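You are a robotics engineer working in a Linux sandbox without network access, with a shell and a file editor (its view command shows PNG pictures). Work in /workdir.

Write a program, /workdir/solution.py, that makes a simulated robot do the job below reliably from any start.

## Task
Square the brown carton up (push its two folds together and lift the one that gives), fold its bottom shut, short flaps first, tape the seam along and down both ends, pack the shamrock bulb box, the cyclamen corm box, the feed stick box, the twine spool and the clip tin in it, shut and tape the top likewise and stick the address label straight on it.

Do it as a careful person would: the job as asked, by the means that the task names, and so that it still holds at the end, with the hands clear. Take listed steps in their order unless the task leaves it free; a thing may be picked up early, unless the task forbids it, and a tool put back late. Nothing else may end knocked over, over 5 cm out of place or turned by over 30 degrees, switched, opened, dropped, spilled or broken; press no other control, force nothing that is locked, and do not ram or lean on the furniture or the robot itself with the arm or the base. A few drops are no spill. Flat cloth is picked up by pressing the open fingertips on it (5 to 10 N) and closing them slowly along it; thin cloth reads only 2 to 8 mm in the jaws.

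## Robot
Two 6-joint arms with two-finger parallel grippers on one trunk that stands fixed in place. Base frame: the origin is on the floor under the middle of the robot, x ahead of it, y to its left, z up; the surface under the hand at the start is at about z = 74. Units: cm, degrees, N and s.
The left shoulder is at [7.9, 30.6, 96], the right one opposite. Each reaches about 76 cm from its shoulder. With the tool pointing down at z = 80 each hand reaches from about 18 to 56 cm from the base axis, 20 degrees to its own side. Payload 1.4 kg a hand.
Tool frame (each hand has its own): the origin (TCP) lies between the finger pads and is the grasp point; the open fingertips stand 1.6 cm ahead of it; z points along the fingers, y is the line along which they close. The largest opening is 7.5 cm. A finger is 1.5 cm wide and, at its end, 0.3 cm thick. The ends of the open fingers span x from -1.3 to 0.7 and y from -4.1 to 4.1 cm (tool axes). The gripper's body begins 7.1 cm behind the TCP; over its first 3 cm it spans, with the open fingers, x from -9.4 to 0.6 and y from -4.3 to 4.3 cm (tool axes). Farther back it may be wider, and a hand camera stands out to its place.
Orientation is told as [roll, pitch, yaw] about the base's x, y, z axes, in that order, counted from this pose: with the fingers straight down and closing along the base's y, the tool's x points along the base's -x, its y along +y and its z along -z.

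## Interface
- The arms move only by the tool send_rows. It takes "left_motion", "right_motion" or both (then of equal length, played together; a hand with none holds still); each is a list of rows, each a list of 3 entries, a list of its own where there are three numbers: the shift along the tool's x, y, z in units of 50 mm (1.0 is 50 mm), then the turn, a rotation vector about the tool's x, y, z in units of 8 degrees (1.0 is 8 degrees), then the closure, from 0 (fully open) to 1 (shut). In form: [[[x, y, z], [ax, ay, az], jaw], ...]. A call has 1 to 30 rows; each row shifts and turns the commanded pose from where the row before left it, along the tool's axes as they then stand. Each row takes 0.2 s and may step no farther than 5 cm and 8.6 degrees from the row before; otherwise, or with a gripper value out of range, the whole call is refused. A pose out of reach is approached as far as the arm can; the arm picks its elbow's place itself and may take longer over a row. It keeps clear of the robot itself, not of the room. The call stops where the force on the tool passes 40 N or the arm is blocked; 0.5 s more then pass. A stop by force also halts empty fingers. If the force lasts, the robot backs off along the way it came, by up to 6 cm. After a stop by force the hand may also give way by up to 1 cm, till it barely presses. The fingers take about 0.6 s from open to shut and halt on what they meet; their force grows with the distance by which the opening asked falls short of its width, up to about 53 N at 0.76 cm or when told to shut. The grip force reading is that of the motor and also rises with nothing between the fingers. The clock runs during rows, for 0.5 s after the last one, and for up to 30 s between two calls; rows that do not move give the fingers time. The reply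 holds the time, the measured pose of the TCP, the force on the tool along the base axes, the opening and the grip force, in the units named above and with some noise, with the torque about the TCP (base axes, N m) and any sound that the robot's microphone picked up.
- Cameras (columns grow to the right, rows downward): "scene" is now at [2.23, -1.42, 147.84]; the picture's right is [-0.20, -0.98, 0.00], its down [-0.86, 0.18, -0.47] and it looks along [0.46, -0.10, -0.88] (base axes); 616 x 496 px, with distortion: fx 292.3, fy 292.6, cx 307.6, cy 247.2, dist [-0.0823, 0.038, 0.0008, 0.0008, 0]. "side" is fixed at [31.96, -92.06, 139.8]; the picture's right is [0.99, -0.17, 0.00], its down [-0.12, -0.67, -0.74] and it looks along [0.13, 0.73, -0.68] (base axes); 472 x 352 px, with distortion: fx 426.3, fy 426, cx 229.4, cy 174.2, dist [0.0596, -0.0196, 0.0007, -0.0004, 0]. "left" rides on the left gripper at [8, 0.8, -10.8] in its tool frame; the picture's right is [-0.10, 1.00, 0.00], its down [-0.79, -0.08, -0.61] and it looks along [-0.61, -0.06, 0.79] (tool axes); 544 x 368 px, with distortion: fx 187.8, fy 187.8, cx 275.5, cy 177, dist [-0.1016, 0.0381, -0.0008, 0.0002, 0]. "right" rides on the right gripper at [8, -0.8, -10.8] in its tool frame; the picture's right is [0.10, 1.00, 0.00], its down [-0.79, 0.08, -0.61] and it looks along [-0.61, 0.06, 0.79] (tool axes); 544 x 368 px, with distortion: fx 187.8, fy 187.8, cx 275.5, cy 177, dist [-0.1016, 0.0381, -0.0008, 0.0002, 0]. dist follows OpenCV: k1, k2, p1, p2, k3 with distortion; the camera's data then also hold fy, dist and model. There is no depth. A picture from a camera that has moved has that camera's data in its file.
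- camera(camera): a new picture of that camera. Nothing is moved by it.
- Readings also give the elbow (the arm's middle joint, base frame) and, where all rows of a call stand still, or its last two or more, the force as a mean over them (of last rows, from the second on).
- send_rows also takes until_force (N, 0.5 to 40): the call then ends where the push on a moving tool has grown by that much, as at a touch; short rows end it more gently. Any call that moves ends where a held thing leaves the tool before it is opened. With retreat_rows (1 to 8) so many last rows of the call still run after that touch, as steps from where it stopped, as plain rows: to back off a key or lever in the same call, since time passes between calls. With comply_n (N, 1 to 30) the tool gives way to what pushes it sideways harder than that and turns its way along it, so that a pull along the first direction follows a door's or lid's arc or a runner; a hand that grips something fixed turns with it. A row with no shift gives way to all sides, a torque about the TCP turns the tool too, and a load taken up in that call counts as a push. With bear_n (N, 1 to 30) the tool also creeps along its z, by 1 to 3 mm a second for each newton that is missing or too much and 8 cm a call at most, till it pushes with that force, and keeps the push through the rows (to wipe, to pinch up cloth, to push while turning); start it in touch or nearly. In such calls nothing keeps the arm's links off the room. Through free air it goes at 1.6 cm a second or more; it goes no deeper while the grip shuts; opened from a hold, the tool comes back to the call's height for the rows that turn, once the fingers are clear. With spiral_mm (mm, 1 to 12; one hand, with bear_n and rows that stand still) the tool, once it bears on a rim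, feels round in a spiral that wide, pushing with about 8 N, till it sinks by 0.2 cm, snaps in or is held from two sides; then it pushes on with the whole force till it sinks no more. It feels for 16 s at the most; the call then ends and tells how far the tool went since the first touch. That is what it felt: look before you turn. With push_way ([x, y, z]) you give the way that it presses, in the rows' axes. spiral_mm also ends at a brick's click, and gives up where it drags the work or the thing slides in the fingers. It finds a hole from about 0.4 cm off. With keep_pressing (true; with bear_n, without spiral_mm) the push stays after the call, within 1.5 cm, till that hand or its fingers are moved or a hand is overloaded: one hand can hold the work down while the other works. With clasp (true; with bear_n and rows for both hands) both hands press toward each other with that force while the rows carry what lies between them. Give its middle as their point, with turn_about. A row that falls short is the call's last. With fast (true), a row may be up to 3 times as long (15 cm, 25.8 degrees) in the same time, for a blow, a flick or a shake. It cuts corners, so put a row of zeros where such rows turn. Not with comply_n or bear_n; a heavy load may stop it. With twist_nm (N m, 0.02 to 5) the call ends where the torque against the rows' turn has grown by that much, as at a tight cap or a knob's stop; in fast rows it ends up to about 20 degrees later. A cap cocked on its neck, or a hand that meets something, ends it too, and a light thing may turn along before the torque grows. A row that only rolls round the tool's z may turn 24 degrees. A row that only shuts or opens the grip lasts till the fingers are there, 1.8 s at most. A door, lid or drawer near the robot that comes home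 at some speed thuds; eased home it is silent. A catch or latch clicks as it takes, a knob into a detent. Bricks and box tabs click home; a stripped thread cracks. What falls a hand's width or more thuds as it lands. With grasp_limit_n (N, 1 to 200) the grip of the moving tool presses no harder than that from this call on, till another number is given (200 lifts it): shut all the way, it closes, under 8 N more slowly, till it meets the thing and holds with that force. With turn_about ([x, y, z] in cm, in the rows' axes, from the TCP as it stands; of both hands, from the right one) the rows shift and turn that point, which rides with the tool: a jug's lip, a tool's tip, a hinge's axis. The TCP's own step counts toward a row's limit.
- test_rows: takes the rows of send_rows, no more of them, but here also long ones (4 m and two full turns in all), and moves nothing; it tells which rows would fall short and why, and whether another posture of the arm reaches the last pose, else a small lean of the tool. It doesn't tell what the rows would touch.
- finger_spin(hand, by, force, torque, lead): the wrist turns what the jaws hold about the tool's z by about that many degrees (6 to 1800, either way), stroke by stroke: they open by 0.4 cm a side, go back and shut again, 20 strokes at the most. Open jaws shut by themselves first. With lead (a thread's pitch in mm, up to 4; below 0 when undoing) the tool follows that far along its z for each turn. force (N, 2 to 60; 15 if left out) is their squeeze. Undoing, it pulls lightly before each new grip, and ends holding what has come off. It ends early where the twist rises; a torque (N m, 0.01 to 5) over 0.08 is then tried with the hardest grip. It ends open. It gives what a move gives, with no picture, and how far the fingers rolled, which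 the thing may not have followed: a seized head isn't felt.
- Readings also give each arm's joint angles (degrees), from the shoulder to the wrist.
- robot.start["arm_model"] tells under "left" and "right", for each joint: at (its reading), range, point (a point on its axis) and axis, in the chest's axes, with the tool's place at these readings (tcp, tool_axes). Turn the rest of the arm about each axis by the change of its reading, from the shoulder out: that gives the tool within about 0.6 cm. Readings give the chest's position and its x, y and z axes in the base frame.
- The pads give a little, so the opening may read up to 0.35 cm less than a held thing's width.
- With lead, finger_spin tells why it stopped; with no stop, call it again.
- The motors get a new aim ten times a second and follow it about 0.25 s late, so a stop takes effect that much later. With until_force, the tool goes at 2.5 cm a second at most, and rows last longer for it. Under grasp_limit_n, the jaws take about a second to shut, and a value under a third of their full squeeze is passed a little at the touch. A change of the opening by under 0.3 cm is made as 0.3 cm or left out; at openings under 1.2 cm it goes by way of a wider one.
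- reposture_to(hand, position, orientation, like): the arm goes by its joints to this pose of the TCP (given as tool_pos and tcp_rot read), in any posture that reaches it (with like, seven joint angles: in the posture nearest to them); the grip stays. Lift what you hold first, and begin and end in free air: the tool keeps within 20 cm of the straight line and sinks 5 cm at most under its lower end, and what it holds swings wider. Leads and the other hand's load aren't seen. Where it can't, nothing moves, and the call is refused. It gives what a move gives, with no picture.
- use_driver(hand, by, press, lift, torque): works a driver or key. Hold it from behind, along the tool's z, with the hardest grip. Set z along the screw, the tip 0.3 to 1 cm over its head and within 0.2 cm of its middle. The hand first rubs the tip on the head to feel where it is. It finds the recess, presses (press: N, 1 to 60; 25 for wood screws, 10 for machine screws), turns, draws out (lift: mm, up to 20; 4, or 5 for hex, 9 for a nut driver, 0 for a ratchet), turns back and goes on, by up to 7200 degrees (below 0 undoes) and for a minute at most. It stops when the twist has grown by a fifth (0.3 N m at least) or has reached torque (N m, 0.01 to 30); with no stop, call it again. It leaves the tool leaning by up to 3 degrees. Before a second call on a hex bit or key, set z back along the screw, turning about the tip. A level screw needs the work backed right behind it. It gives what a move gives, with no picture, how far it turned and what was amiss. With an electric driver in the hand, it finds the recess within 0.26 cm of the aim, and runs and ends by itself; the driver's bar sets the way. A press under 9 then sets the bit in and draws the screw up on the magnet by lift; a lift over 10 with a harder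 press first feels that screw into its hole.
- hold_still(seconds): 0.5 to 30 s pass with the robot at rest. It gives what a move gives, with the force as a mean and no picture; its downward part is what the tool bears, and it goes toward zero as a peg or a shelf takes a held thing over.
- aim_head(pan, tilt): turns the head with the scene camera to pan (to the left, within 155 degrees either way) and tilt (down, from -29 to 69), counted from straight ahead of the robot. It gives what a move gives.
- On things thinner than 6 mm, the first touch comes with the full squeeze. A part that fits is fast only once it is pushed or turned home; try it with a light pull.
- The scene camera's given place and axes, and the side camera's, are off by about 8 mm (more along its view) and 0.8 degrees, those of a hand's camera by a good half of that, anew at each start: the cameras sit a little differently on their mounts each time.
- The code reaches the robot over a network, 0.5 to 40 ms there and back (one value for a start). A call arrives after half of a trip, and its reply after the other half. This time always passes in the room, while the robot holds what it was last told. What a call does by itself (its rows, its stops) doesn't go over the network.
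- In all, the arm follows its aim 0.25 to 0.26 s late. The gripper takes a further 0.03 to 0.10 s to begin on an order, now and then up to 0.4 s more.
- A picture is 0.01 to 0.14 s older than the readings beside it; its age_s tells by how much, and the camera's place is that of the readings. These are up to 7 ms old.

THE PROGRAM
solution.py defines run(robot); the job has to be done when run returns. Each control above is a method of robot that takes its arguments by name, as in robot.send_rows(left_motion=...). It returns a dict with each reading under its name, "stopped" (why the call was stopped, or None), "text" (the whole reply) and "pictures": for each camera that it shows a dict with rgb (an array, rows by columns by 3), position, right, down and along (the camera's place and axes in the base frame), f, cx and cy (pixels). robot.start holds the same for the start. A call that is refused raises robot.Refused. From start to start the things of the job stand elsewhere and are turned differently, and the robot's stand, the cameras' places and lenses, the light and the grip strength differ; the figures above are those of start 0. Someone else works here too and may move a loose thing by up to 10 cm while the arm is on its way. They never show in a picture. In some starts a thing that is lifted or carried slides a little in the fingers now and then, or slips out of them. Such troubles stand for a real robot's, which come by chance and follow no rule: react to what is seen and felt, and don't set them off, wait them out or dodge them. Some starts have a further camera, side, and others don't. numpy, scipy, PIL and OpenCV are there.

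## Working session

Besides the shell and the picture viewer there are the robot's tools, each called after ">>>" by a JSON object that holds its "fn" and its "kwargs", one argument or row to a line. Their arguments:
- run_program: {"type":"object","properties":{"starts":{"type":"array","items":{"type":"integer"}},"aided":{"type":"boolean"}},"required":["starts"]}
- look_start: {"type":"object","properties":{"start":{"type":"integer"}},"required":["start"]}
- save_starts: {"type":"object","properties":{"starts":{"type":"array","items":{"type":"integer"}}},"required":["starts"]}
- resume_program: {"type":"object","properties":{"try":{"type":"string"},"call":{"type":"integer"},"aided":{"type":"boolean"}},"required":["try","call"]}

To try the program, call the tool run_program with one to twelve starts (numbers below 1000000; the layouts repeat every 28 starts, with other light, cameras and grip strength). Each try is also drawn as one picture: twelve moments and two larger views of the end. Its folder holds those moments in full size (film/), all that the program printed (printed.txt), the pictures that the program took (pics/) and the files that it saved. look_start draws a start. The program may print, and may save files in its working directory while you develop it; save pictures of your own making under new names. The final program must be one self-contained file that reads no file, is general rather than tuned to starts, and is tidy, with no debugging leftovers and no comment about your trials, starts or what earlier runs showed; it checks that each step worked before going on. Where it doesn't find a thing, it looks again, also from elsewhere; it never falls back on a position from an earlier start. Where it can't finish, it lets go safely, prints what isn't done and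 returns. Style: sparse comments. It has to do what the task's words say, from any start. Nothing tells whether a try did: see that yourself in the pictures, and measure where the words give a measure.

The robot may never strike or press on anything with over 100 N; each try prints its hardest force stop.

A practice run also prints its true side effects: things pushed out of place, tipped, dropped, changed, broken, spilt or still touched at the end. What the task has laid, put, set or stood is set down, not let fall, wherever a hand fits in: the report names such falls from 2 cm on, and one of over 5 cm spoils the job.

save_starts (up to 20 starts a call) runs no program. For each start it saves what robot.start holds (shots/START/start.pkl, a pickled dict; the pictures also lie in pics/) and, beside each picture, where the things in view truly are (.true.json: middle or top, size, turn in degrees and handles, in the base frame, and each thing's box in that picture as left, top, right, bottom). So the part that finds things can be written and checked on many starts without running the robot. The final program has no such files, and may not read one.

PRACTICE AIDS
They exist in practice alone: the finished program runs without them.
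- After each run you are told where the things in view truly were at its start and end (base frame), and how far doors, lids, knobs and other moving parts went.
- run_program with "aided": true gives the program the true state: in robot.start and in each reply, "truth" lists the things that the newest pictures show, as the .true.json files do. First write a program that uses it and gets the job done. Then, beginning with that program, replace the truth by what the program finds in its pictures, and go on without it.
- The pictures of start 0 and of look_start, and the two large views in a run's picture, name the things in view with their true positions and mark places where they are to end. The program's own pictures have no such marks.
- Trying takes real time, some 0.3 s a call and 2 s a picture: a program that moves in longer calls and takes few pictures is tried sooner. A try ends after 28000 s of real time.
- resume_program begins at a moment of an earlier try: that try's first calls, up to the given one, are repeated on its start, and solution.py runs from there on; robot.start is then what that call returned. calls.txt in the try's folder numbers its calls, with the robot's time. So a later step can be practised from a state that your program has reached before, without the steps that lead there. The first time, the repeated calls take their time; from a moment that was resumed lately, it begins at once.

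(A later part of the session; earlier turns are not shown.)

```bash
cd /workdir && cat src/d_plan.py src/e_things.py src/g_eyes.py
```

```text
TIP, FRONT = vec(0, 0, 1.6), vec(0.7, 0, 1.6)
PLATFORM = Box((0, 0, 76), np.eye(3), (32, 100, 20))
MAST = Box((0, 0, 115), np.eye(3), (8, 8, 70))
LOWEST = vec(-115, -80, 27, -80, -79, -109)
HIGHEST = vec(115, 108, 166, 80, 79, 109)


class Room:
    """What the arms have to keep clear of, and free paths among it."""

    def __init__(self, rig):
        self.rig = rig
        self.boxes = {}
        self.held = {h: np.zeros((0, 3)) for h in HANDS}
        self.rng = np.random.default_rng(0)

    def forget(self, name):
        self.boxes = {key: box for key, box in self.boxes.items() if not key.startswith(name)}

    def checker(self, hand, opening, skip=(), extra=(), other=None):
        """A function that gives, for true joint angles, the arm's points and their gaps."""
        name = HANDS[hand == "left"]
        own = np.vstack([*hand_points(opening), self.held[hand]])
        boxes = [b for key, b in self.boxes.items() if not key.startswith(tuple(skip))] + [PLATFORM, MAST, *extra]
        axes = np.hstack([b.axes for b in boxes])
        middles = np.hstack([b.middle @ b.axes for b in boxes])
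        halves = np.hstack([b.half for b in boxes])
        balls, radii = shoulder(hand) - np.outer([2, 8], Z), vec(5, 5)
        for p, R, jaw, *_ in [self.rig.goal[name]] if other is None else other:
            arm, thick = arm_balls(name, self.rig.arms[name].joints(p, R))
            rest = np.vstack([np.vstack(hand_points(7.5 * (1 - jaw)))[::3], self.held[name]]) @ R.T + p
            balls, radii = np.vstack([balls, arm, rest]), np.r_[radii, thick + 1.5, np.full(len(rest), 1.5)]
        shift = self.rig.arms[hand].errors[6:9]

        def gaps(q):
            p, R = chain(hand, q)[2:]
            arm, thick = arm_balls(hand, q)
            points = np.vstack([arm[5:], own @ R.T + p]) + shift
            thick = np.r_[thick[5:], np.zeros(len(own))]
            d = (np.abs(points @ axes - middles) - halves).reshape(len(points), -1, 3)
            d = np.sqrt((np.maximum(d, 0) ** 2).sum(-1)) + np.minimum(d.max(-1), 0)
            return points, np.minimum(d.min(1), (cdist(points, balls) - radii).min(1)) - thick
        return gaps

    def gap(self, hand, p, R, opening=7.5, **more):
        return self.checker(hand, opening, **more)(self.rig.arms[hand].joints(p, R))[1].min()

    def ease(self, hand, tip, R, point=TIP, opening=0.0, stiff=(1, 1, 1), near=None, wanted=2.0, play=90, slack=7, dip=90, **more):
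        """Turns the hand about its working point, as little as reach and clearance ask. Gives p, R and a cost."""
        gaps, arm = self.checker(hand, opening, **more), self.rig.arms[hand]
        ends = point + np.outer([-0.5, 0.5], Y) * opening

        def faults(v):
            axes = R @ from_rotvec(v)
            p = tip - axes @ point
            q, spare = solve_arm(hand, p - arm.errors[6:9], axes)[:2]
            points, d = gaps(q)
            away = cdist(points, ends @ axes.T + p).min(1)
            short = np.maximum(np.minimum(wanted, 0.3 * (away - 2.5)) - d, 0) * (away > 1.5)
            asked = q - arm.errors[:6]
            limits = np.maximum(np.r_[LOWEST + slack - asked, asked - HIGHEST + slack, 8 - spare, -57 * (axes[2, 2] + sin(dip))], 0)
            smooth = 0 * v if near is None else rotvec(near.T @ axes) * 0.06
            return np.r_[v * stiff * 0.05, max(np.hypot(*v[:2]) - play, 0) * 0.5, smooth, limits * 0.5, 2.5 * short.max(), 0.5 * np.linalg.norm(short)]

        first = np.zeros(3) if near is None else rotvec(R.T @ near) * (np.array(stiff) < 5)
        fit = least_squares(lambda u: faults(u - 1000), first + 1000, diff_step=3e-4, x_scale=10, max_nfev=15, ftol=3e-3)
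        R = R @ from_rotvec(fit.x - 1000)
        return tip - R @ point, R, fit.cost

    def stroke(self, hand, tips, choices, scenes=None, others=None, after=None, **more):
        """Poses along a working point's path, from the best of several nominal orientations (one, or one a step)."""
        best = (np.inf, None)
        for choice in choices:
            poses, cost, near = [], 0, after
            for i, tip in enumerate(tips):
                here = dict(more, **({"extra": scenes[i]} if scenes else {}), **({"other": [others[i]]} if others else {}))
                p, near, part = self.ease(hand, tip, choice if np.ndim(choice) == 2 else choice[i], near=near, **here)
                poses.append((p, near))
                cost += part / len(tips)
                if cost > best[0]:
                    break
            else:
                best = (cost, poses)
        self.cost = best[0]
        return best[1]

    def path(self, hand, q0, q1, gap, wanted):
        """Joint angles along a way that keeps the wanted gap, or as much of it as the two ends allow."""
        zero = self.rig.arms[hand].errors[:6]
        low, high = np.minimum(LOWEST + zero, np.minimum(q0, q1)), np.maximum(HIGHEST + zero, np.maximum(q0, q1))
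        weight = vec(1, 1, 0.8, 0.45, 0.35, 0.3)
        ends = [(q, min(wanted, gap(q)) - 0.25) for q in (q0, q1)]

        def length(a, b):
            return np.linalg.norm((a - b) * weight, axis=-1)

        def free(a, b):
            count = int(length(a, b) / 1.5) + 2
            for i in self.rng.permutation(count):
                q = a + (b - a) * i / (count - 1)
                if gap(q) < min([wanted] + [g + 0.06 * wanted * length(q, e) for e, g in ends]):
                    return False
            return True

        route = [q0, q1] if free(q0, q1) else None
        trees = [[[q0]], [[q1]]]
        for attempt in range(1200):
            if route:
                break
            tree, other = trees[attempt % 2], trees[1 - attempt % 2]
            target = np.clip(q0 + (q1 - q0) * self.rng.random(6) + self.rng.normal(size=6) * (8 + attempt / 15) / weight, low, high)
            near = min(tree, key=lambda branch: length(branch[-1], target))
            target = near[-1] + (target - near[-1]) * min(1, self.rng.uniform(4, 30) / (length(near[-1], target) + 1e-9))
            if free(near[-1], target):
                tree.append(near + [target])
                near = min(other, key=lambda branch: length(branch[-1], target))
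                if free(target, near[-1]):
                    route = (tree[-1] + near[::-1])[::1 - 2 * (attempt % 2)]
        if not route and wanted > 0.7:
            return self.path(hand, q0, q1, gap, wanted / 2)
        if not route:
            raise Failed(f"no free way for the {hand} arm")
        for _ in range(40 if len(route) > 2 else 0):
            if len(route) > 2:
                i, j = np.sort(self.rng.choice(len(route) - 1, 2, replace=False))
                a, b = (route[k] + (route[k + 1] - route[k]) * self.rng.random() for k in (i, j))
                if free(a, b):
                    route = route[:i + 1] + [a, b] + route[j + 1:]
        along = np.r_[0, np.cumsum([max(length(a, b), np.abs(a - b).max() * 0.5) + 1e-9 for a, b in zip(route, route[1:])])]
        stations = np.linspace(0, along[-1], int(along[-1] / 3) + 2)[1:]
        return np.column_stack([np.interp(stations, along, column) for column in np.array(route).T])

    def travel(self, hand, p, R, jaw=None, wanted=3.0, **more):
        rig, arm = self.rig, self.rig.arms[hand]
        jaw = rig.goal[hand][2] if jaw is None else jaw
        near, R = reachable(hand, p - arm.errors[6:9], R)
        if np.linalg.norm(near + arm.errors[6:9] - p) > 2:
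            raise Failed(f"the {hand} arm does not reach {np.round(p)}")
        p = near + arm.errors[6:9]
        gaps = self.checker(hand, max(rig.opening(hand), 7.5 * (1 - jaw)), **more)
        route = self.path(hand, arm.joints(*rig.goal[hand][:2]), arm.joints(p, R), lambda q: gaps(q)[1].min(), wanted)
        poses = [chain(hand, q)[2:] for q in route]
        if not rig.follow({hand: [(at + arm.errors[6:9], axes, jaw, NO_PUSH) for at, axes in poses]}, step=4.8, spin=8.3):
            raise Failed(f"the {hand} arm was stopped on its way: {rig.last['stopped']}")


TABLE = 74.0
LONG, WIDE, CARD, FLAP = 24.35, 17.35, 0.35, 8.6
RIM = (5.1, 4.7)
BOTTOM_UP, LYING, UPRIGHT = -1, 0, 1


class Carton:
    """Axes: along the seam, across it, and from bottom to top. Walls 0 and 2 are the long ones; end 0 is the bottom."""

    def __init__(self, middle, axes, shear=90.0, flaps=None):
        self.middle, self.axes, self.shear = np.array(middle, float), axes, shear
        self.flaps = np.zeros((2, 4)) if flaps is None else np.array(flaps, float)

    def but(self, **changes):
        return Carton(**dict(vars(self), **changes))

    def wall(self, i):
        """Middle, direction, outward normal and length."""
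        a, b, h = self.axes.T
        side, sign = a * cos(self.shear) - b * sin(self.shear), 1 if i < 2 else -1
        if i % 2:
            return self.middle + sign * a * LONG / 2, side, sign * cross(h, side), WIDE
        return self.middle - sign * side * WIDE / 2, a, sign * b, LONG

    def flap(self, end, i, angle=None):
        """Hinge middle, hinge direction, direction toward the free edge and outward normal."""
        middle, along, out, _ = self.wall(i)
        up, angle = self.axes[:, 2] * (2 * end - 1), self.flaps[end, i] if angle is None else angle
        return middle + up * RIM[i % 2], along, up * cos(angle) - out * sin(angle), out * cos(angle) + up * sin(angle)

    def panels(self, without=()):
        boxes = []
        for i in range(4):
            middle, along, out, length = self.wall(i)
            boxes.append(Box(middle, np.column_stack([along, self.axes[:, 2], out]), (length + CARD, 2 * RIM[i % 2], CARD)))
            for end in (0, 1):
                if (end, i) not in without:
                    hinge, along, way, out = self.flap(end, i)
                    boxes.append(Box(hinge + way * FLAP / 2, np.column_stack([along, way, out]), (length - CARD, FLAP, CARD)))
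        return boxes

    def corners(self):
        return np.vstack([b.corners() for b in self.panels()])

    def on_table(self, lift=0.0):
        return self.but(middle=self.middle + Z * (TABLE + lift - self.corners()[:, 2].min()))

    def folded(self, angles):
        flaps = self.flaps.copy()
        flaps[self.upper, list(angles)] = list(angles.values())
        return self.but(flaps=flaps)

    def frame(self):
        """Level directions to the right along the seam and away from the robot, and the middle of the shut upper face."""
        ex = unit(self.axes[:, 0] * vec(1, 1, 0))
        return ex, cross(Z, ex), self.middle + Z * (RIM[0] + CARD / 2)

    def sides(self):
        """The near and the far long wall."""
        return (0, 2) if self.axes[:, 1] @ self.frame()[1] < 0 else (2, 0)

    @property
    def upper(self):
        return int(self.axes[2, 2] > 0)

    @property
    def limp(self):
        """The tube can shear until the short flaps are folded."""
        return not self.flaps.any()

    @property
    def stance(self):
        return round(self.axes[2, 2])

    def rolled(self, angle):
        return self.but(axes=self.axes @ turn(X, angle)).on_table()

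    def at(self, place, way):
        return self.but(middle=vec(*place[:2], self.middle[2]), axes=turn(Z, way - bearing(self.axes[:, 0])) @ self.axes)


def lying_carton(foot, ex, shear):
    """foot: the middle of the wall that lies on the table."""
    middle = vec(*foot[:2], TABLE + CARD / 2) + (ex * cos(shear) + Z * sin(shear)) * WIDE / 2
    return Carton(middle, np.column_stack([ex, -Z, cross(Z, ex)]), shear)


class Item:
    def __init__(self, name, middle, yaw, size):
        self.name, self.middle, self.yaw, self.size = name, np.array(middle, float), yaw, np.array(size, float)
        self.round = size[0] == size[1]

    def at(self, place, yaw, floor=TABLE):
        return Item(self.name, vec(*place[:2], floor + self.size[2] / 2), yaw, self.size)

    def box(self):
        return Box(self.middle, turn(Z, self.yaw), self.size)

    def rim(self):
        if self.round:
            return self.middle + np.array([heading(a) for a in range(0, 360, 30)]) * self.size[0] / 2
        return edge_points(self.box().corners()[[0, 2, 6, 4]] + Z * self.size[2] / 2, True, 1.5)

    def yaws(self):
        return self.yaw + np.arange(0, 360, 20 if self.round else 180)

    def grip(self, yaw, lean, bank=0.0):
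        """The fingers lean toward the yaw, and bank sideways."""
        way = heading(yaw)
        R = turn(way, bank) @ aim(way * sin(lean) - Z * cos(lean), -way)
        height = max(self.size[2] / 2 - 0.9, 2.1 - self.size[2] / 2)
        return self.middle + Z * height - way * (0.4 if self.round else 1.1) * sin(lean) / sin(33), R


ASIDE = {"left": (vec(20, 54, 102), rpy(0, -15, 55)), "right": (vec(17, -58, 101), rpy(0, -15, -65))}
REST = {"left": (vec(26, 46, 102), rpy(0, -20, 25)), "right": (vec(24, -52, 103), rpy(0, -20, -40))}
SWEEP = {"left": [(-10, 40, 60, 65, 35, -80), (20, 20, 130, -45, -70, -75), (30, 35, 90, 75, -50, -65),
                  (30, 20, 90, 75, -45, 80), (-5, 30, 90, 65, 40, 65), (-15, 30, 110, -35, 65, 65)],
         "right": [(-25, 20, 95, 75, 40, -85), (30, 0, 125, 55, -65, -105), (30, 35, 90, 75, -50, -65),
                   (25, 0, 130, 65, -65, 40), (15, -25, 120, 45, 40, 65), (-25, 5, 125, 65, 45, 100)]}


def gun_boxes(place):
    middle, axes = lying_gun(place)
    parts = {"roll": ((3.9, 1), 0, (10.5, 6.2, 5.8)), "roll across": ((3.9, 1), 90, (10.5, 6.2, 5.8)),
             "nose": ((10.5, -3.4), -20, (10, 5, 5.8)), "handle": ((-8.4, -1.65), 0, (14, 3, 3.4))}
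    return {"gun " + key: Box(middle + axes @ vec(*at, 0), turn(Z, place[2] + yaw), size) for key, (at, yaw, size) in parts.items()}


class Eyes:
    """What is known of the things, and the looks that keep it true."""

    def __init__(self, robot):
        self.rig = Rig(robot)
        self.room = Room(self.rig)
        self.carton = self.gun = self.grip = self.feeder = self.table = self.sought = None
        self.items, self.packed = {}, {}

    def go(self, hand, p, R, jaw=None, wanted=2.5, **more):
        self.room.travel(hand, p, R, jaw, wanted, extra=self.carton.panels() if self.carton else (), **more)

    def rest(self, *hands, poses=REST):
        for hand in hands:
            if np.linalg.norm(self.rig.goal[hand][0] - poses[hand][0]) > 2:
                self.go(hand, *poses[hand], wanted=3)

    def survey(self):
        """Finds all things, and the arms' errors from many views of the table and the flat carton."""
        rig, room = self.rig, self.room
        room.boxes = {"low": Box((70, 0, 70), np.eye(3), (106, 200, 28)), "far": Box((80, -20, 90), np.eye(3), (46, 120, 26))}
        rig.head(-15, 52)
        for _ in range(3):
            self.rest(*HANDS, poses=ASIDE)
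            cams = [rig.look("scene")]
            flat = find_flat(cams[0])
            if flat is None:
                rig.head(-15 + room.rng.uniform(-15, 15), 56)
                continue
            self.table, flat = calibrate(rig, cams, find_table(cams[0]), flat, (8, 4, 3))
            middle = vec(*flat[:2], 0) + heading(flat[2]) * 8.5
            for hand in HANDS:
                for q in SWEEP[hand]:
                    self.go(hand, *chain(hand, q + np.eye(6)[0] * bearing(middle - shoulder(hand)))[2:], wanted=3)
                    rig.wait(0.5)
                    cams.append(rig.look(hand))
                self.rest(hand, poses=ASIDE)
            cams.append(rig.look("scene"))
            after, _, seen = refine(cams[-1:], flat_carton, flat, ("card",), (2, 2, 5))
            if seen > 0.5 and (np.abs(after - flat) < (0.4, 0.4, 1)).all():
                break
        else:
            raise Failed("the flat carton was not found lying still")
        self.table, flat = calibrate(rig, cams, self.table, flat, (30, 20, 10, 5, 3))
        self.carton = lying_carton(flat, heading(flat[2]), 2)
        poster = poster_box(find_poster(cams[-1], self.table))
        room.boxes = {"table": table_box(*self.table, 8), "poster": Box(poster.middle + poster.axes[:, 0], poster.axes, poster.half * 2 + (3, 2, 2))}
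        front, left = self.table
        self.seek("label", self.see_feeder, vec(front + 30, left - 30, 0), 25, cams[-1])
        self.seek("tape gun", self.see_gun, vec(front + 25, left - 95, 0), 25, cams[-1])
        for name in ITEMS:
            self.seek(name, partial(self.see_item, name), vec(front + 30, left - 25, 0), 36, cams[-1])

    def seek(self, name, see, near, reach, cam=None):
        """Looks from the head, then with the arms out of the view, then through a hand's camera."""
        rig = self.rig
        if see(cam or rig.look("scene"), near, reach):
            return
        self.rest(*HANDS, poses=ASIDE)
        if see(rig.look("scene"), near, max(reach, 25)):
            return
        hand = HANDS[int(near[1] < -15)]
        for swing in (0, 25, -25):
            way = bearing(near - shoulder(hand)) + swing
            self.go(hand, shoulder(hand) + heading(way) * 34 + Z * 9, rpy(0, -35, way))
            if see(rig.look(hand), near, max(reach, 25)):
                return
        raise Failed(f"the {name} was not found")

    def look_again(self, hand, name, see, near):
        """From where the hand hovers; a thing that was just found from elsewhere is not sought a second time."""
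        just, self.sought = self.sought == name, None
        if not see(self.rig.look(hand), near, 12) and not just:
            self.seek(name, see, near, 12)
            self.sought = name

    def hidden(self, cam, *but):
        """The pixels that show something other than the open table: known large things and the arms."""
        solids = [b.corners() for key, b in self.room.boxes.items() if not key.startswith(("table", "item", "feeder label", *but))]
        mask = covered(cam, solids + [b.corners() for b in self.carton.panels()], 2)
        mask |= ~covered(cam, [Box(vec(*self.table, TABLE) + (35, -60, 2.5), np.eye(3), (74, 124, 5)).corners()])
        return mask | arms_in_view(self.rig, cam)

    def see_feeder(self, cam, near, reach):
        place = find_feeder(cam, near, reach, self.hidden(cam, "feeder"))
        if place is not None:
            self.feeder = place
            self.room.boxes.update(feeder_boxes(place, 7.5))
        return place is not None

    def see_gun(self, cam, near, reach):
        place = find_gun(cam, near, reach, self.hidden(cam, "gun"))
        if place is not None:
            self.gun = place
            self.room.boxes.update(gun_boxes(place))
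        return place is not None

    def see_item(self, name, cam, near, reach):
        item = find_item(cam, name, near, reach, self.hidden(cam))
        if item:
            self.note(item)
        return item is not None

    def note(self, item):
        self.items[item.name] = item
        self.room.boxes["item " + item.name] = item.box()

    def see_carton(self, *guesses, reach=4.0, free=()):
        """Measures the carton where it is expected; failing that, farther round and with the free hands out of the view."""
        guesses = guesses or [self.carton]
        self.carton = guesses[0]
        for attempt, (far, turns) in enumerate(((reach, 14), (13, 35), (20, 60))):
            if attempt == 2:
                self.rest(*free)
            cam = self.rig.look("scene")
            shears = [c.but(shear=c.shear + more) for c in guesses for more in (0, -25, 20)[:3 if attempt and c.limp and c.shear > 70 else 1]]
            carton, seen, wrong = max((track(cam, c, far, turns, 12 * (c.limp and c.shear > 5)) for c in shears), key=lambda fit: fit[1] - 3 * fit[2])
            if seen > 0.3 and wrong < 0.12:
                self.carton = carton
                return carton
        raise Failed("the carton does not stand as it should")

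    def see_tube(self, near, angles, free=("right",)):
        return self.see_carton(*(lying_carton(near.wall(0)[0], near.axes[:, 0], a) for a in angles), reach=6, free=free)
```

```bash
cd /workdir && cat src/h_square.py src/i_fold.py
```

```text
def jaw_for(opening):
    return float(np.clip(1 - opening / 7.5, 0, 1))


def pressed(poses, jaw, forces, point=TIP):
    forces = np.broadcast_to(forces, (len(poses), 3))
    return [(p, R, jaw, (force, point)) for (p, R), force in zip(poses, forces)]


def spun(z, x, angles=(0, -50, 50, -100, 100)):
    return [aim(z, turn(z, a) @ x) for a in angles]


def moved(a, b):
    return np.linalg.norm(a.middle - b.middle) + 0.2 * np.linalg.norm(rotvec(a.axes.T @ b.axes)) + 0.15 * abs(a.shear - b.shear)


# The tube's angle, its shift to the right, the push along the right wall and across it, and the right hand's lean.
CRACKING = [(2, 0, 21, 0), (9, 0, 21, 2), (15, 0, 17, 3.5), (26, 0, 12, 3.5), (36, 0, 10, 3), (47, 0, 9, 3), (58, 0, 8, 3), (69, 0, 7, 3)]
RAISING = [(0, 0, 7, 2, 10), (26, 0, 10, 3.5, 10), (36, 0, 9, 3, 10), (47, 0, 8, 3, 7), (60, 0, 7, 3, 0), (75, 0, 8, 3, -10), (90, 0, 8, 3, -23),
           (90, 0.2, 7, 3, -23), (90, 9, 7, 3, -23), (105, 9, 10, 2.5, -35), (120, 9, 7, 2.5, -42), (138, 9, 4, 2.5, -46)]
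SQUARE, AJAR = 8, 7
CLASP = 5.2


class Tube:
    """The carton's states on the way through some steps, a centimetre left of where it lies."""

    def __init__(self, flat, steps):
        self.ex, self.ey = ex, ey = flat.axes[:, 0], flat.axes[:, 2]
        angles = [max(step[0], flat.shear) for step in steps]
        feet = [vec(*flat.wall(0)[0][:2], TABLE) + ex * (step[1] * (flat.shear < 50) - 1) for step in steps]
        self.states = [lying_carton(foot, ex, angle) for foot, angle in zip(feet, angles)]
        self.scenes = [state.panels() for state in self.states]
        self.left = [foot - ey * 3 - ex * 12.6 + Z * (2.5 if step[1] else 0.1) for foot, step in zip(feet, steps)]
        self.right = [foot - ey * 3 + ex * 12 + self.way(angle) * 17 + Z * CARD for foot, angle in zip(feet, angles)]
        self.pushes = [self.way(angle + 90) * step[3] - self.way(angle) * step[2] for angle, step in zip(angles, steps)]
        self.braces = [ex * (3 + step[1] / 3) if step[1] else ex * (-push @ ex - 1) - Z * 4 for push, step in zip(self.pushes, steps)]

    def way(self, angle):
        return self.ex * cos(angle) + Z * sin(angle)

    def leaning(self, side, swing, lean, flip=1):
        d = turn(Z, side * swing) @ self.ex * side
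        return aim(d * sin(lean) - Z * cos(lean), -cross(Z, d) * side * flip)


class Squarer(Eyes):
    def must(self, paths, **options):
        if not self.rig.follow(paths, **options):
            raise Failed(f"a move was cut short: {self.rig.last['stopped'] or 'out of reach'}")

    def bracing(self, flat, **more):
        """The left fingertip's path at the left fold, and how hard the hand is put to it."""
        room, tube = self.room, Tube(flat, RAISING[:SQUARE + 1])
        choices = [tube.leaning(1, 0, 35, -1)] + [tube.leaning(1, swing, 35 + swing / 8) for swing in (0, 25, 50, 65)]
        poses = room.stroke("left", tube.left[:2], choices, tube.scenes, stiff=(20, 20, 20), wanted=1.5, other=(), **more)
        cost = room.cost
        poses += room.stroke("left", tube.left[2:], [poses[-1][1]], tube.scenes[2:], after=poses[-1][1], other=(), **more)
        return pressed(poses, 1, tube.braces), max(cost, room.cost / 1.5)

    def cracking(self, flat, **more):
        """The right fingertip's corner in the right fold."""
        tube, corner = Tube(flat, CRACKING), vec(0.7, 0.3, 1.6)
        choices = [tube.leaning(-1, *pair) for pair in ((60, 47), (40, 44), (20, 42))]
        tips, scenes = [tube.right[0] + tube.ex * 3] + tube.right, tube.scenes[:1] + tube.scenes
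        poses = self.room.stroke("right", tips, choices, scenes, point=corner, stiff=(10, 10, 10), wanted=1.5, other=(), **more)
        return pressed(poses[1:], 1, tube.pushes, corner), self.room.cost

    def raising(self, flat, **more):
        """The right fingers' flank on the right fold, leaning over it more and more."""
        tube = Tube(flat, RAISING)
        axes = [aim(-tube.way(90 - step[4]) + tube.ey * 0.15, -tube.ey) for step in RAISING]
        flank = vec(0, -0.8 * np.sign(axes[0][:, 1] @ tube.ex), 0.4)
        tips = [tip + Z * 0.3 for tip in tube.right]
        poses = self.room.stroke("right", tips, [axes], tube.scenes, point=flank, stiff=(6, 0.7, 6), other=(), **more)
        return pressed(poses, 1, tube.pushes, flank), 5 * self.room.cost

    def squaring_cost(self, flat, bound=np.inf):
        cost = 0
        for plan in (self.bracing, self.cracking, self.raising):
            if cost < bound:
                cost = max(cost, plan(flat, skip=("item",))[1])
        return cost

    def opening_place(self):
        """The flat carton as it lies or, if the hands lack room there, slid to the nearest place where they have it."""
        flat = self.carton
        best = (0 if flat.shear > AJAR else self.squaring_cost(flat), flat)
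        if best[0] < 4:
            return flat
        foot, way = flat.wall(0)[0], bearing(flat.axes[:, 0])
        fixed = [box for key, box in self.room.boxes.items() if not key.startswith(("table", "item"))]
        shifts = product((0, -4, -8, -12), (0, -4, 4), (0, -90 - way, -80 - way))
        for dx, dy, yaw in sorted(shifts, key=lambda d: np.hypot(*d[:2]) + 0.3 * abs(d[2]))[1:]:
            half, there = (lying_carton(foot + vec(dx, dy, 0) * s, heading(way + yaw * s), 2) for s in (0.5, 1))
            points = np.vstack([edge_points(box.corners()[[0, 2, 6, 4]], True, 2) for box in half.panels() + there.panels()])
            if foot[0] + dx > self.table[0] + 7 and points[:, 0].min() > 19 and min(box.distance(points).min() for box in fixed) > 1.2:
                best = min(best, (self.squaring_cost(there, best[0]), there), key=lambda option: option[0])
                if best[0] < 2:
                    break
        return best[1]

    def slide(self, there):
        """Drags the flat carton under the right hand's open fingertips."""
        flat = self.carton
        tips = [c.wall(0)[0] + c.axes[:, 0] * 10.5 + Z * 1.1 for c in (flat, there)]
        choices = [[aim(c.axes[:, 2] * sin(lean) - Z * cos(lean), -c.axes[:, 2]) for c in (flat, there)] for lean in (15, 30)]
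        start, end = self.room.stroke("right", tips, choices, opening=7.5, stiff=(20, 0.5, 20), skip=("table",), other=())
        self.rest("left")
        self.go("right", start[0] + Z * 5, start[1], 0)
        if moved(flat, self.see_carton(free=HANDS)) < 2:
            pull = -Z * 11 + unit(end[0] - start[0]) * 4
            self.must({"right": [start, (*start, 0, (-Z * 11, TIP)), (*start, 0, (pull, TIP)), end, (), (*end, 0, NO_PUSH)]}, step=0.8, spin=2.5)
            self.must({"right": [(end[0] + Z * 6,)]})
            self.see_carton(there, reach=8, free=HANDS)

    def square(self, hover):
        """Pushes the folds together and lifts the right one, then folds the tube well past square, so that it stays open."""
        flat = self.carton
        ex, ajar = flat.axes[:, 0], flat.shear > AJAR
        left, right = self.bracing(flat)[0], (self.raising if ajar else self.cracking)(flat)[0]
        self.go("left", left[0][0] + Z * 6, left[0][1], 1)
        self.go("right", right[0][0] + ex * 3 + Z * 6, right[0][1], 1)
        if moved(flat, self.see_carton(free=HANDS)) > 0.8:
            return False
        self.must({"left": [(left[0][0] + Z,)]}, step=1.5)
        self.must({"left": [(*left[0][:3], (-Z * 3, TIP))]}, step=0.3)
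        if not ajar:
            self.crack(flat, left[0], right, hover)
            there = Tube(flat, CRACKING).states[2]
            seen = self.see_tube(there, (18, 6))
            if seen.shear <= AJAR or np.linalg.norm((seen.wall(0)[0] - there.wall(0)[0]) @ there.axes * (1, 1, 0.5)) > 1.8:
                self.must({"left": [(None, None, 1, NO_PUSH), (left[0][0] + Z * 6,)]}, step=0.8)
                return False
            flat = lying_carton(flat.wall(0)[0], ex, seen.shear)
            right = self.raising(flat)[0]
            self.go("right", right[0][0] + ex * 3 + Z * 3, right[0][1], 1, 1.5)
        self.raise_tube(flat, left, right)
        return self.see_tube(self.carton, (88, 58, 28), HANDS).shear > 72

    def crack(self, flat, left, right, hover):
        """A flat tube opens only if the right fingertip meets its fold between the two layers, so that height is felt from the table."""
        rig, tube = self.rig, Tube(flat, CRACKING)
        p, R, _, (_, corner) = right[0]
        ex = tube.ex
        left = pressed([left[:2]] * len(right), 1, tube.braces)
        self.must({"right": [(p + ex * 3 + Z * 0.5,)]}, step=1.5)
        self.must({"right": [(p + ex * 3 - Z * 0.5, R, 1, (-Z * 3, corner))]}, step=0.3)
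        level = rig.pose("right")[0][2] + hover
        p = vec(*p[:2], level)
        for gap in (3, 2.6, 2.2, 1.8):
            self.must({"right": [(p + ex * gap, R, 1, NO_PUSH)]}, step=0.3)
            p[2] += 0.7 * (level - rig.pose("right")[0][2])
        self.must({"right": [(p, R, 1, (-ex * 4, corner))]}, step=0.3)
        light = (None, None, None, (ex * 3 - Z * 4, TIP))
        if (p - rig.pose("right")[0]) @ ex < 1.3:
            self.must({"left": [light, left[0]], "right": [(p, R, 1, (-ex * 7, corner)), (p, R, 1, right[0][3])]}, step=0.6)
            self.must({"left": left[1:], "right": right[1:]}, step=0.6)
            self.must({"left": [light], "right": [pose[:3] + (NO_PUSH,) for pose in right[:2:-1]]}, step=1)
            p, R = right[3][:2]
        self.must({"right": [(p + ex * 4, R, 1, NO_PUSH)]}, step=0.8)

    def raise_tube(self, flat, left, right):
        tube = Tube(flat, RAISING)
        p, R, _, (_, flank) = right[0]
        ex = tube.ex
        self.must({"right": [(p + ex * 2.5, R)]}, step=1.2)
        self.must({"right": [(p, R, 1, (-ex * 3, flank))]}, step=0.4)
        self.must({"left": left, "right": right[:len(left)]}, step=0.6)
        p, R = left[-1][:2]
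        self.must({"left": [(p - ex * 2 + Z, R, 1, NO_PUSH), (p - ex * 3 + Z * 4,)]})
        self.carton = tube.states[SQUARE]
        self.rest("left")
        self.must({"right": right[SQUARE + 1:]}, step=0.6)
        self.rig.wait(2)
        p, R = right[SQUARE][:2]
        self.must({"right": right[-2:SQUARE - 1:-1] + [(p, R, 1, NO_PUSH)]}, step=0.8)
        self.must({"right": [(p + tube.way(30) * 5,), (p + tube.way(30) * 9 + Z * 3,)]}, step=0.6)

    def clasp_plan(self, place, way, roll, lift):
        """The shut right fingertips on one end wall, and on the other the open left ones, which turn the carton and keep it square.
        Fingers hold on a wall only while they are nearly level."""
        room, carton = self.room, self.carton
        start = bearing(carton.axes[:, 0])
        square = 92 + np.clip(0.5 * (90 - carton.shear), -6, 6) if carton.limp else 90.0
        states = [carton] * 2
        for s in np.linspace(0, 1, 7):
            state = carton.but(shear=carton.shear + (square - carton.shear) * min(2 * s, 1)).rolled(roll * s)
            states.append(state.at(carton.middle + (vec(*place, 0) - carton.middle) * s, start + wrap(way - start) * s).on_table(lift))
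        states += [states[-1].on_table(-0.2), states[-1].on_table()]
        ups = np.sign(np.round(carton.axes[2] + states[-1].axes[2]))
        scenes = [c.panels() for c in states]
        outs = np.r_[3.5, np.zeros(len(states) - 2), 3.5] + CARD / 2
        tips = {h: [c.wall(i)[0] - c.wall(i)[1] * 3.8 * ups[1] + c.axes[:, 2] * 1.5 * ups[2] + c.wall(i)[2] * out for c, out in zip(states, outs)]
                for h, i in zip(HANDS, (3, 1))}
        sides = [side for side in (Z, -Z, Y, -Y)[:2 if carton.limp else 4] if max(c.axes[2] @ side for c in states) < 0.3]
        choices = [[aim(-c.wall(3)[2], c.axes @ side) for c in states] for side in sides]
        left = room.stroke("left", tips["left"], choices, scenes, opening=CLASP, stiff=(30, 0.8, 30), play=15 if roll else 30, slack=2, dip=9, other=())
        for rises, more in (((22, 10), dict(play=10, dip=10)), ((40, 65, 90), dict(play=30))):
            choices = [[aim(-ex, Z * sin(a) - ey * cos(a)) @ turn(Y, -27) for ex, ey, _ in (c.frame() for c in states)] for a in rises]
            right = room.stroke("right", tips["right"], choices, scenes, point=FRONT, stiff=(3, 0.8, 1), slack=0, other=(), **more)
            if roll or room.cost < 8:
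                break
        return states, {"left": left, "right": right}

    def carry(self, place, way, roll=0, lift=1.2):
        """Takes the carton between both hands, rolls it about its seam and sets it down at a place, with the seam a given way."""
        rig = self.rig
        for _ in range(3):
            states, poses = self.clasp_plan(place, way, roll, lift)
            squeeze = np.array([c.axes[:, 0] for c in states[1:-1]]) * (8.5 if roll else 7)
            paths = {"left": pressed(poses["left"][1:-1], jaw_for(CLASP), squeeze), "right": pressed(poses["right"][1:-1], 1, -squeeze)}
            for h in HANDS:
                self.go(h, *poses[h][0], paths[h][0][2])
            if moved(self.carton, self.see_carton(free=HANDS)) < 1:
                break
        self.must({h: [paths[h][0][:3]] for h in HANDS}, step=0.7)
        self.must({h: [(None, None, None, (paths[h][0][3][0] * k / 5, TIP)) for k in range(1, 6)] for h in HANDS})
        for first, last in ((1, 4), (4, 6), (6, 8)):
            self.must({h: paths[h][first:last] for h in HANDS}, step=1.0, spin=4)
            tips = [p + R @ TIP for p, R in map(rig.pose, HANDS)]
            if (tips[1] - tips[0]) @ states[last].axes[:, 0] < LONG - 3:
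                print("The carton has slipped from the hands.")
                break
        else:
            self.must({h: paths[h][-1:] for h in HANDS}, step=0.5)
            last = len(states) - 1
        self.must({h: [(None, None, None, (rig.goal[h][3][0] * k / 4, TIP)) for k in (3, 2, 1, 0)] for h in HANDS})
        self.must({h: [(rig.goal[h][0] + states[last].axes[:, 0] * side * 3.5 + Z * 0.2,)] for h, side in zip(HANDS, (-1, 1))}, step=0.8)
        ends = (states[-1], states[0]) if roll else states[-1:]
        self.see_carton(*(c.but(shear=90.0).at(states[last].middle, bearing(states[last].axes[:, 0])) for c in ends), free=HANDS)

    def bring(self, place, way, within=2.0):
        """Shifts the carton to a place; it is lifted only while it stands on open flaps."""
        for slack in (0, 1.5, 2.5, 3.5):
            if moved(self.carton, self.carton.at(place, way)) < within + slack and abs(self.carton.shear - 90) < 4 + slack:
                return
            self.carry(place, way, 0, 1.2 * (self.carton.stance == BOTTOM_UP))
        raise Failed("the carton did not come to its place")


HEEL = vec(-5, 0, -1.85)
SOFT_GRIP, FULL_GRIP, PIN = 12, 200, 17


class Folder(Squarer):
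    def flap_stroke(self, hand, i, angles, choices, offset=0.0, radius=6.7, force=(3, 0), **more):
        carton = self.carton
        flaps = [carton.flap(carton.upper, i, a) for a in angles]
        tips = [hinge + way * r + out * 0.4 + offset for (hinge, _, way, out), r in zip(flaps, np.broadcast_to(radius, len(flaps)))]
        poses = self.room.stroke(hand, tips, choices, [carton.folded({i: a}).panels() for a in angles], **more)
        return pressed(poses, 1, [force[1] * way - force[0] * out for _, _, way, out in flaps])

    def approach(self, hand, pose, offset, wanted=2.5):
        self.go(hand, pose[0] + offset, pose[1], pose[2], wanted)

    def fold_short(self, peak):
        carton, angles = self.carton, np.linspace(0, peak, 10)
        paths = {}
        for hand, i in zip(HANDS, (3, 1)):
            out = carton.wall(i)[2]
            ways = [out * cos(a) - carton.frame()[1] * sin(a) for a in (0, 25, 45)]
            choices = [[aim(-way * sin(lean) - Z * cos(lean), way) for lean in np.interp(angles, (0, 135), (55, 12))] for way in ways]
            paths[hand] = self.flap_stroke(hand, i, angles, choices, other=())
            self.approach(hand, paths[hand][0], out * 3)
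        self.must(paths, step=0.8)
        self.must({h: [p[:3] + (NO_PUSH,) for p in path[:1:-1]] for h, path in paths.items()}, step=1.2)
        self.see_carton(carton.folded({1: peak * 0.55, 3: peak * 0.55}), free=HANDS)

    def pinch_poses(self, carton, i, angles, **more):
        """The left hand on the left edge of a long flap, rolling with it."""
        ex = carton.frame()[0]
        flaps = [carton.flap(carton.upper, i, a) for a in angles]
        tips = [hinge + way * 7 - ex * 10.8 for hinge, _, way, _ in flaps]
        choices = [[aim(ex * cos(dip) - way * sin(dip), -way) for _, _, way, _ in flaps] for dip in (10, 25, 0)]
        scenes = [carton.panels(without=[(carton.upper, i)])] * len(angles)
        poses = self.room.stroke("left", tips, choices, scenes, point=np.zeros(3), opening=0.4, stiff=(40, 4, 40), **more)
        return pressed(poses, 1, -Z * 2)

    def take_flap(self, pose):
        p, R = pose[:2]
        self.approach("left", (p, R, 0.3), -R[:, 2] * 6, 2)
        if moved(self.carton, self.see_carton()) > 1:
            raise Failed("the carton has moved")
        self.must({"left": [(p,)]}, step=1)
        self.must({"left": [(p, R, 1)]}, grasp_limit_n=FULL_GRIP)
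        if not 0.12 < self.rig.opening("left") < 0.6:
            raise Failed("the long flap was not gripped")

    def leave_flap(self, pose, jaw):
        p, R = pose[:2]
        self.must({"left": [(p, R, jaw, NO_PUSH)]})
        self.must({"left": [(p - R[:, 2] * 6,)]}, step=1)

    def fold_near(self):
        """The right hand's fingers bar the short flaps until the near long one lies over them."""
        carton = self.carton
        ex, ey, top = carton.frame()
        near = carton.sides()[0]
        flat = carton.folded({1: 90, 3: 90})
        R = aim(-ex * sin(37) - Z * cos(37), Z)
        bar = (top + ey * 2.2 - Z * 0.8 - R @ HEEL, R, 1, (-Z * 4, HEEL))
        above = self.room.ease("right", top + ey * 2.5 + Z * 10 + ex * 4, R, HEEL, other=(), extra=flat.panels())[:2] + (1, NO_PUSH)
        path = self.pinch_poses(flat, near, (0, 14, 28, 42, 55, 66, 76), other=())
        self.take_flap(path[0])
        self.approach("right", above, 0, 2)
        self.must({"right": [(bar[0] + Z * 4, R), bar]}, step=0.8)
        self.must({"left": path[:4]}, step=0.7, spin=4)
        self.must({"right": [(bar[0] + Z, R, 1, NO_PUSH), (bar[0] + Z * 4,), above, (above[0] + ex * 8 - ey * 4,)]}, step=1.2)
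        self.must({"left": path[4:] + [pose[:3] + (NO_PUSH,) for pose in path[:2:-1]]}, step=0.8, spin=4)
        self.leave_flap(path[3], 0.6)
        self.see_carton(flat.folded({near: 33}), free=HANDS)

    def hold_shut(self):
        """The left hand bends the far flap down and the right one pins it; then the open left hand takes the near one along and holds both."""
        rig, carton = self.rig, self.carton
        ex = carton.frame()[0]
        near, far = carton.sides()
        path = self.pinch_poses(carton, far, np.linspace(carton.flaps[carton.upper, far], 77, 6), other=())
        right = self.flap_stroke("right", far, (77, 92), spun(-ex * 0.7 - Z, -cross(Z, ex)), ex * 2, 6.2, stiff=(0.6, 0.6, 0.4), other=())
        self.take_flap(path[0])
        self.must({"left": path}, step=0.7, spin=4)
        self.carton = carton.folded({far: 77})
        self.approach("right", right[0], Z * 4, 2)
        self.must({"right": [right[0][:3], (None, None, 1, (-Z * 5, TIP))]}, step=0.6)
        self.leave_flap(path[-1], 0.83)
        self.must({"right": [right[1][:3], (None, None, 1, (-Z * PIN, TIP))]}, step=0.6)
        if moved(carton, self.see_carton(carton.folded({far: 90}))) > 3:
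            raise Failed("the carton slid away under the far flap")
        carton = self.carton
        ex, ey, _ = carton.frame()
        choices = [aim(ex * sin(a) - Z * cos(a), -Z) for a in (40, 25)] + [aim(ex * sin(45) - Z * cos(45), Z)]
        left = self.flap_stroke("left", near, (10, 30, 50, 65, 80, 92), choices, ey * 4.1 - ex * 8.7, np.linspace(6.8, 4.8, 6), (5, 2), opening=7.5, stiff=(20, 0.5, 20))
        left = [(p, R, 0, push) for p, R, _, push in left]
        self.approach("left", left[0], Z * 3.5, 1.5)
        self.must({"left": [left[0][:3]] + left[1:] + [(None, None, 0, (ey * 3 - Z * 12, TIP)), ()]}, step=0.6)
        p = right[-1][0]
        self.must({"right": [(p, None, 1, NO_PUSH), (p + Z * 7 + ex * 4,)]}, step=1.2)
        # Only steep fingers meet the card with their pads and get a hold on it.
        p, R = left[-1][:2]
        steep = aim(ex * sin(28) - Z * cos(28), R[:, 0])
        self.must({"left": [(p + (R - steep) @ TIP, steep, 0, (-Z * PIN, TIP))]}, step=0.6, spin=3)
        self.see_carton(carton.folded({0: 90, 1: 90, 2: 90, 3: 90}), free=("right",))
        if moved(carton, self.carton) > 2 or abs(rig.pose("left")[0][2] - rig.goal["left"][0][2]) > 1.2:
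            raise Failed("the flaps are not held shut")
```

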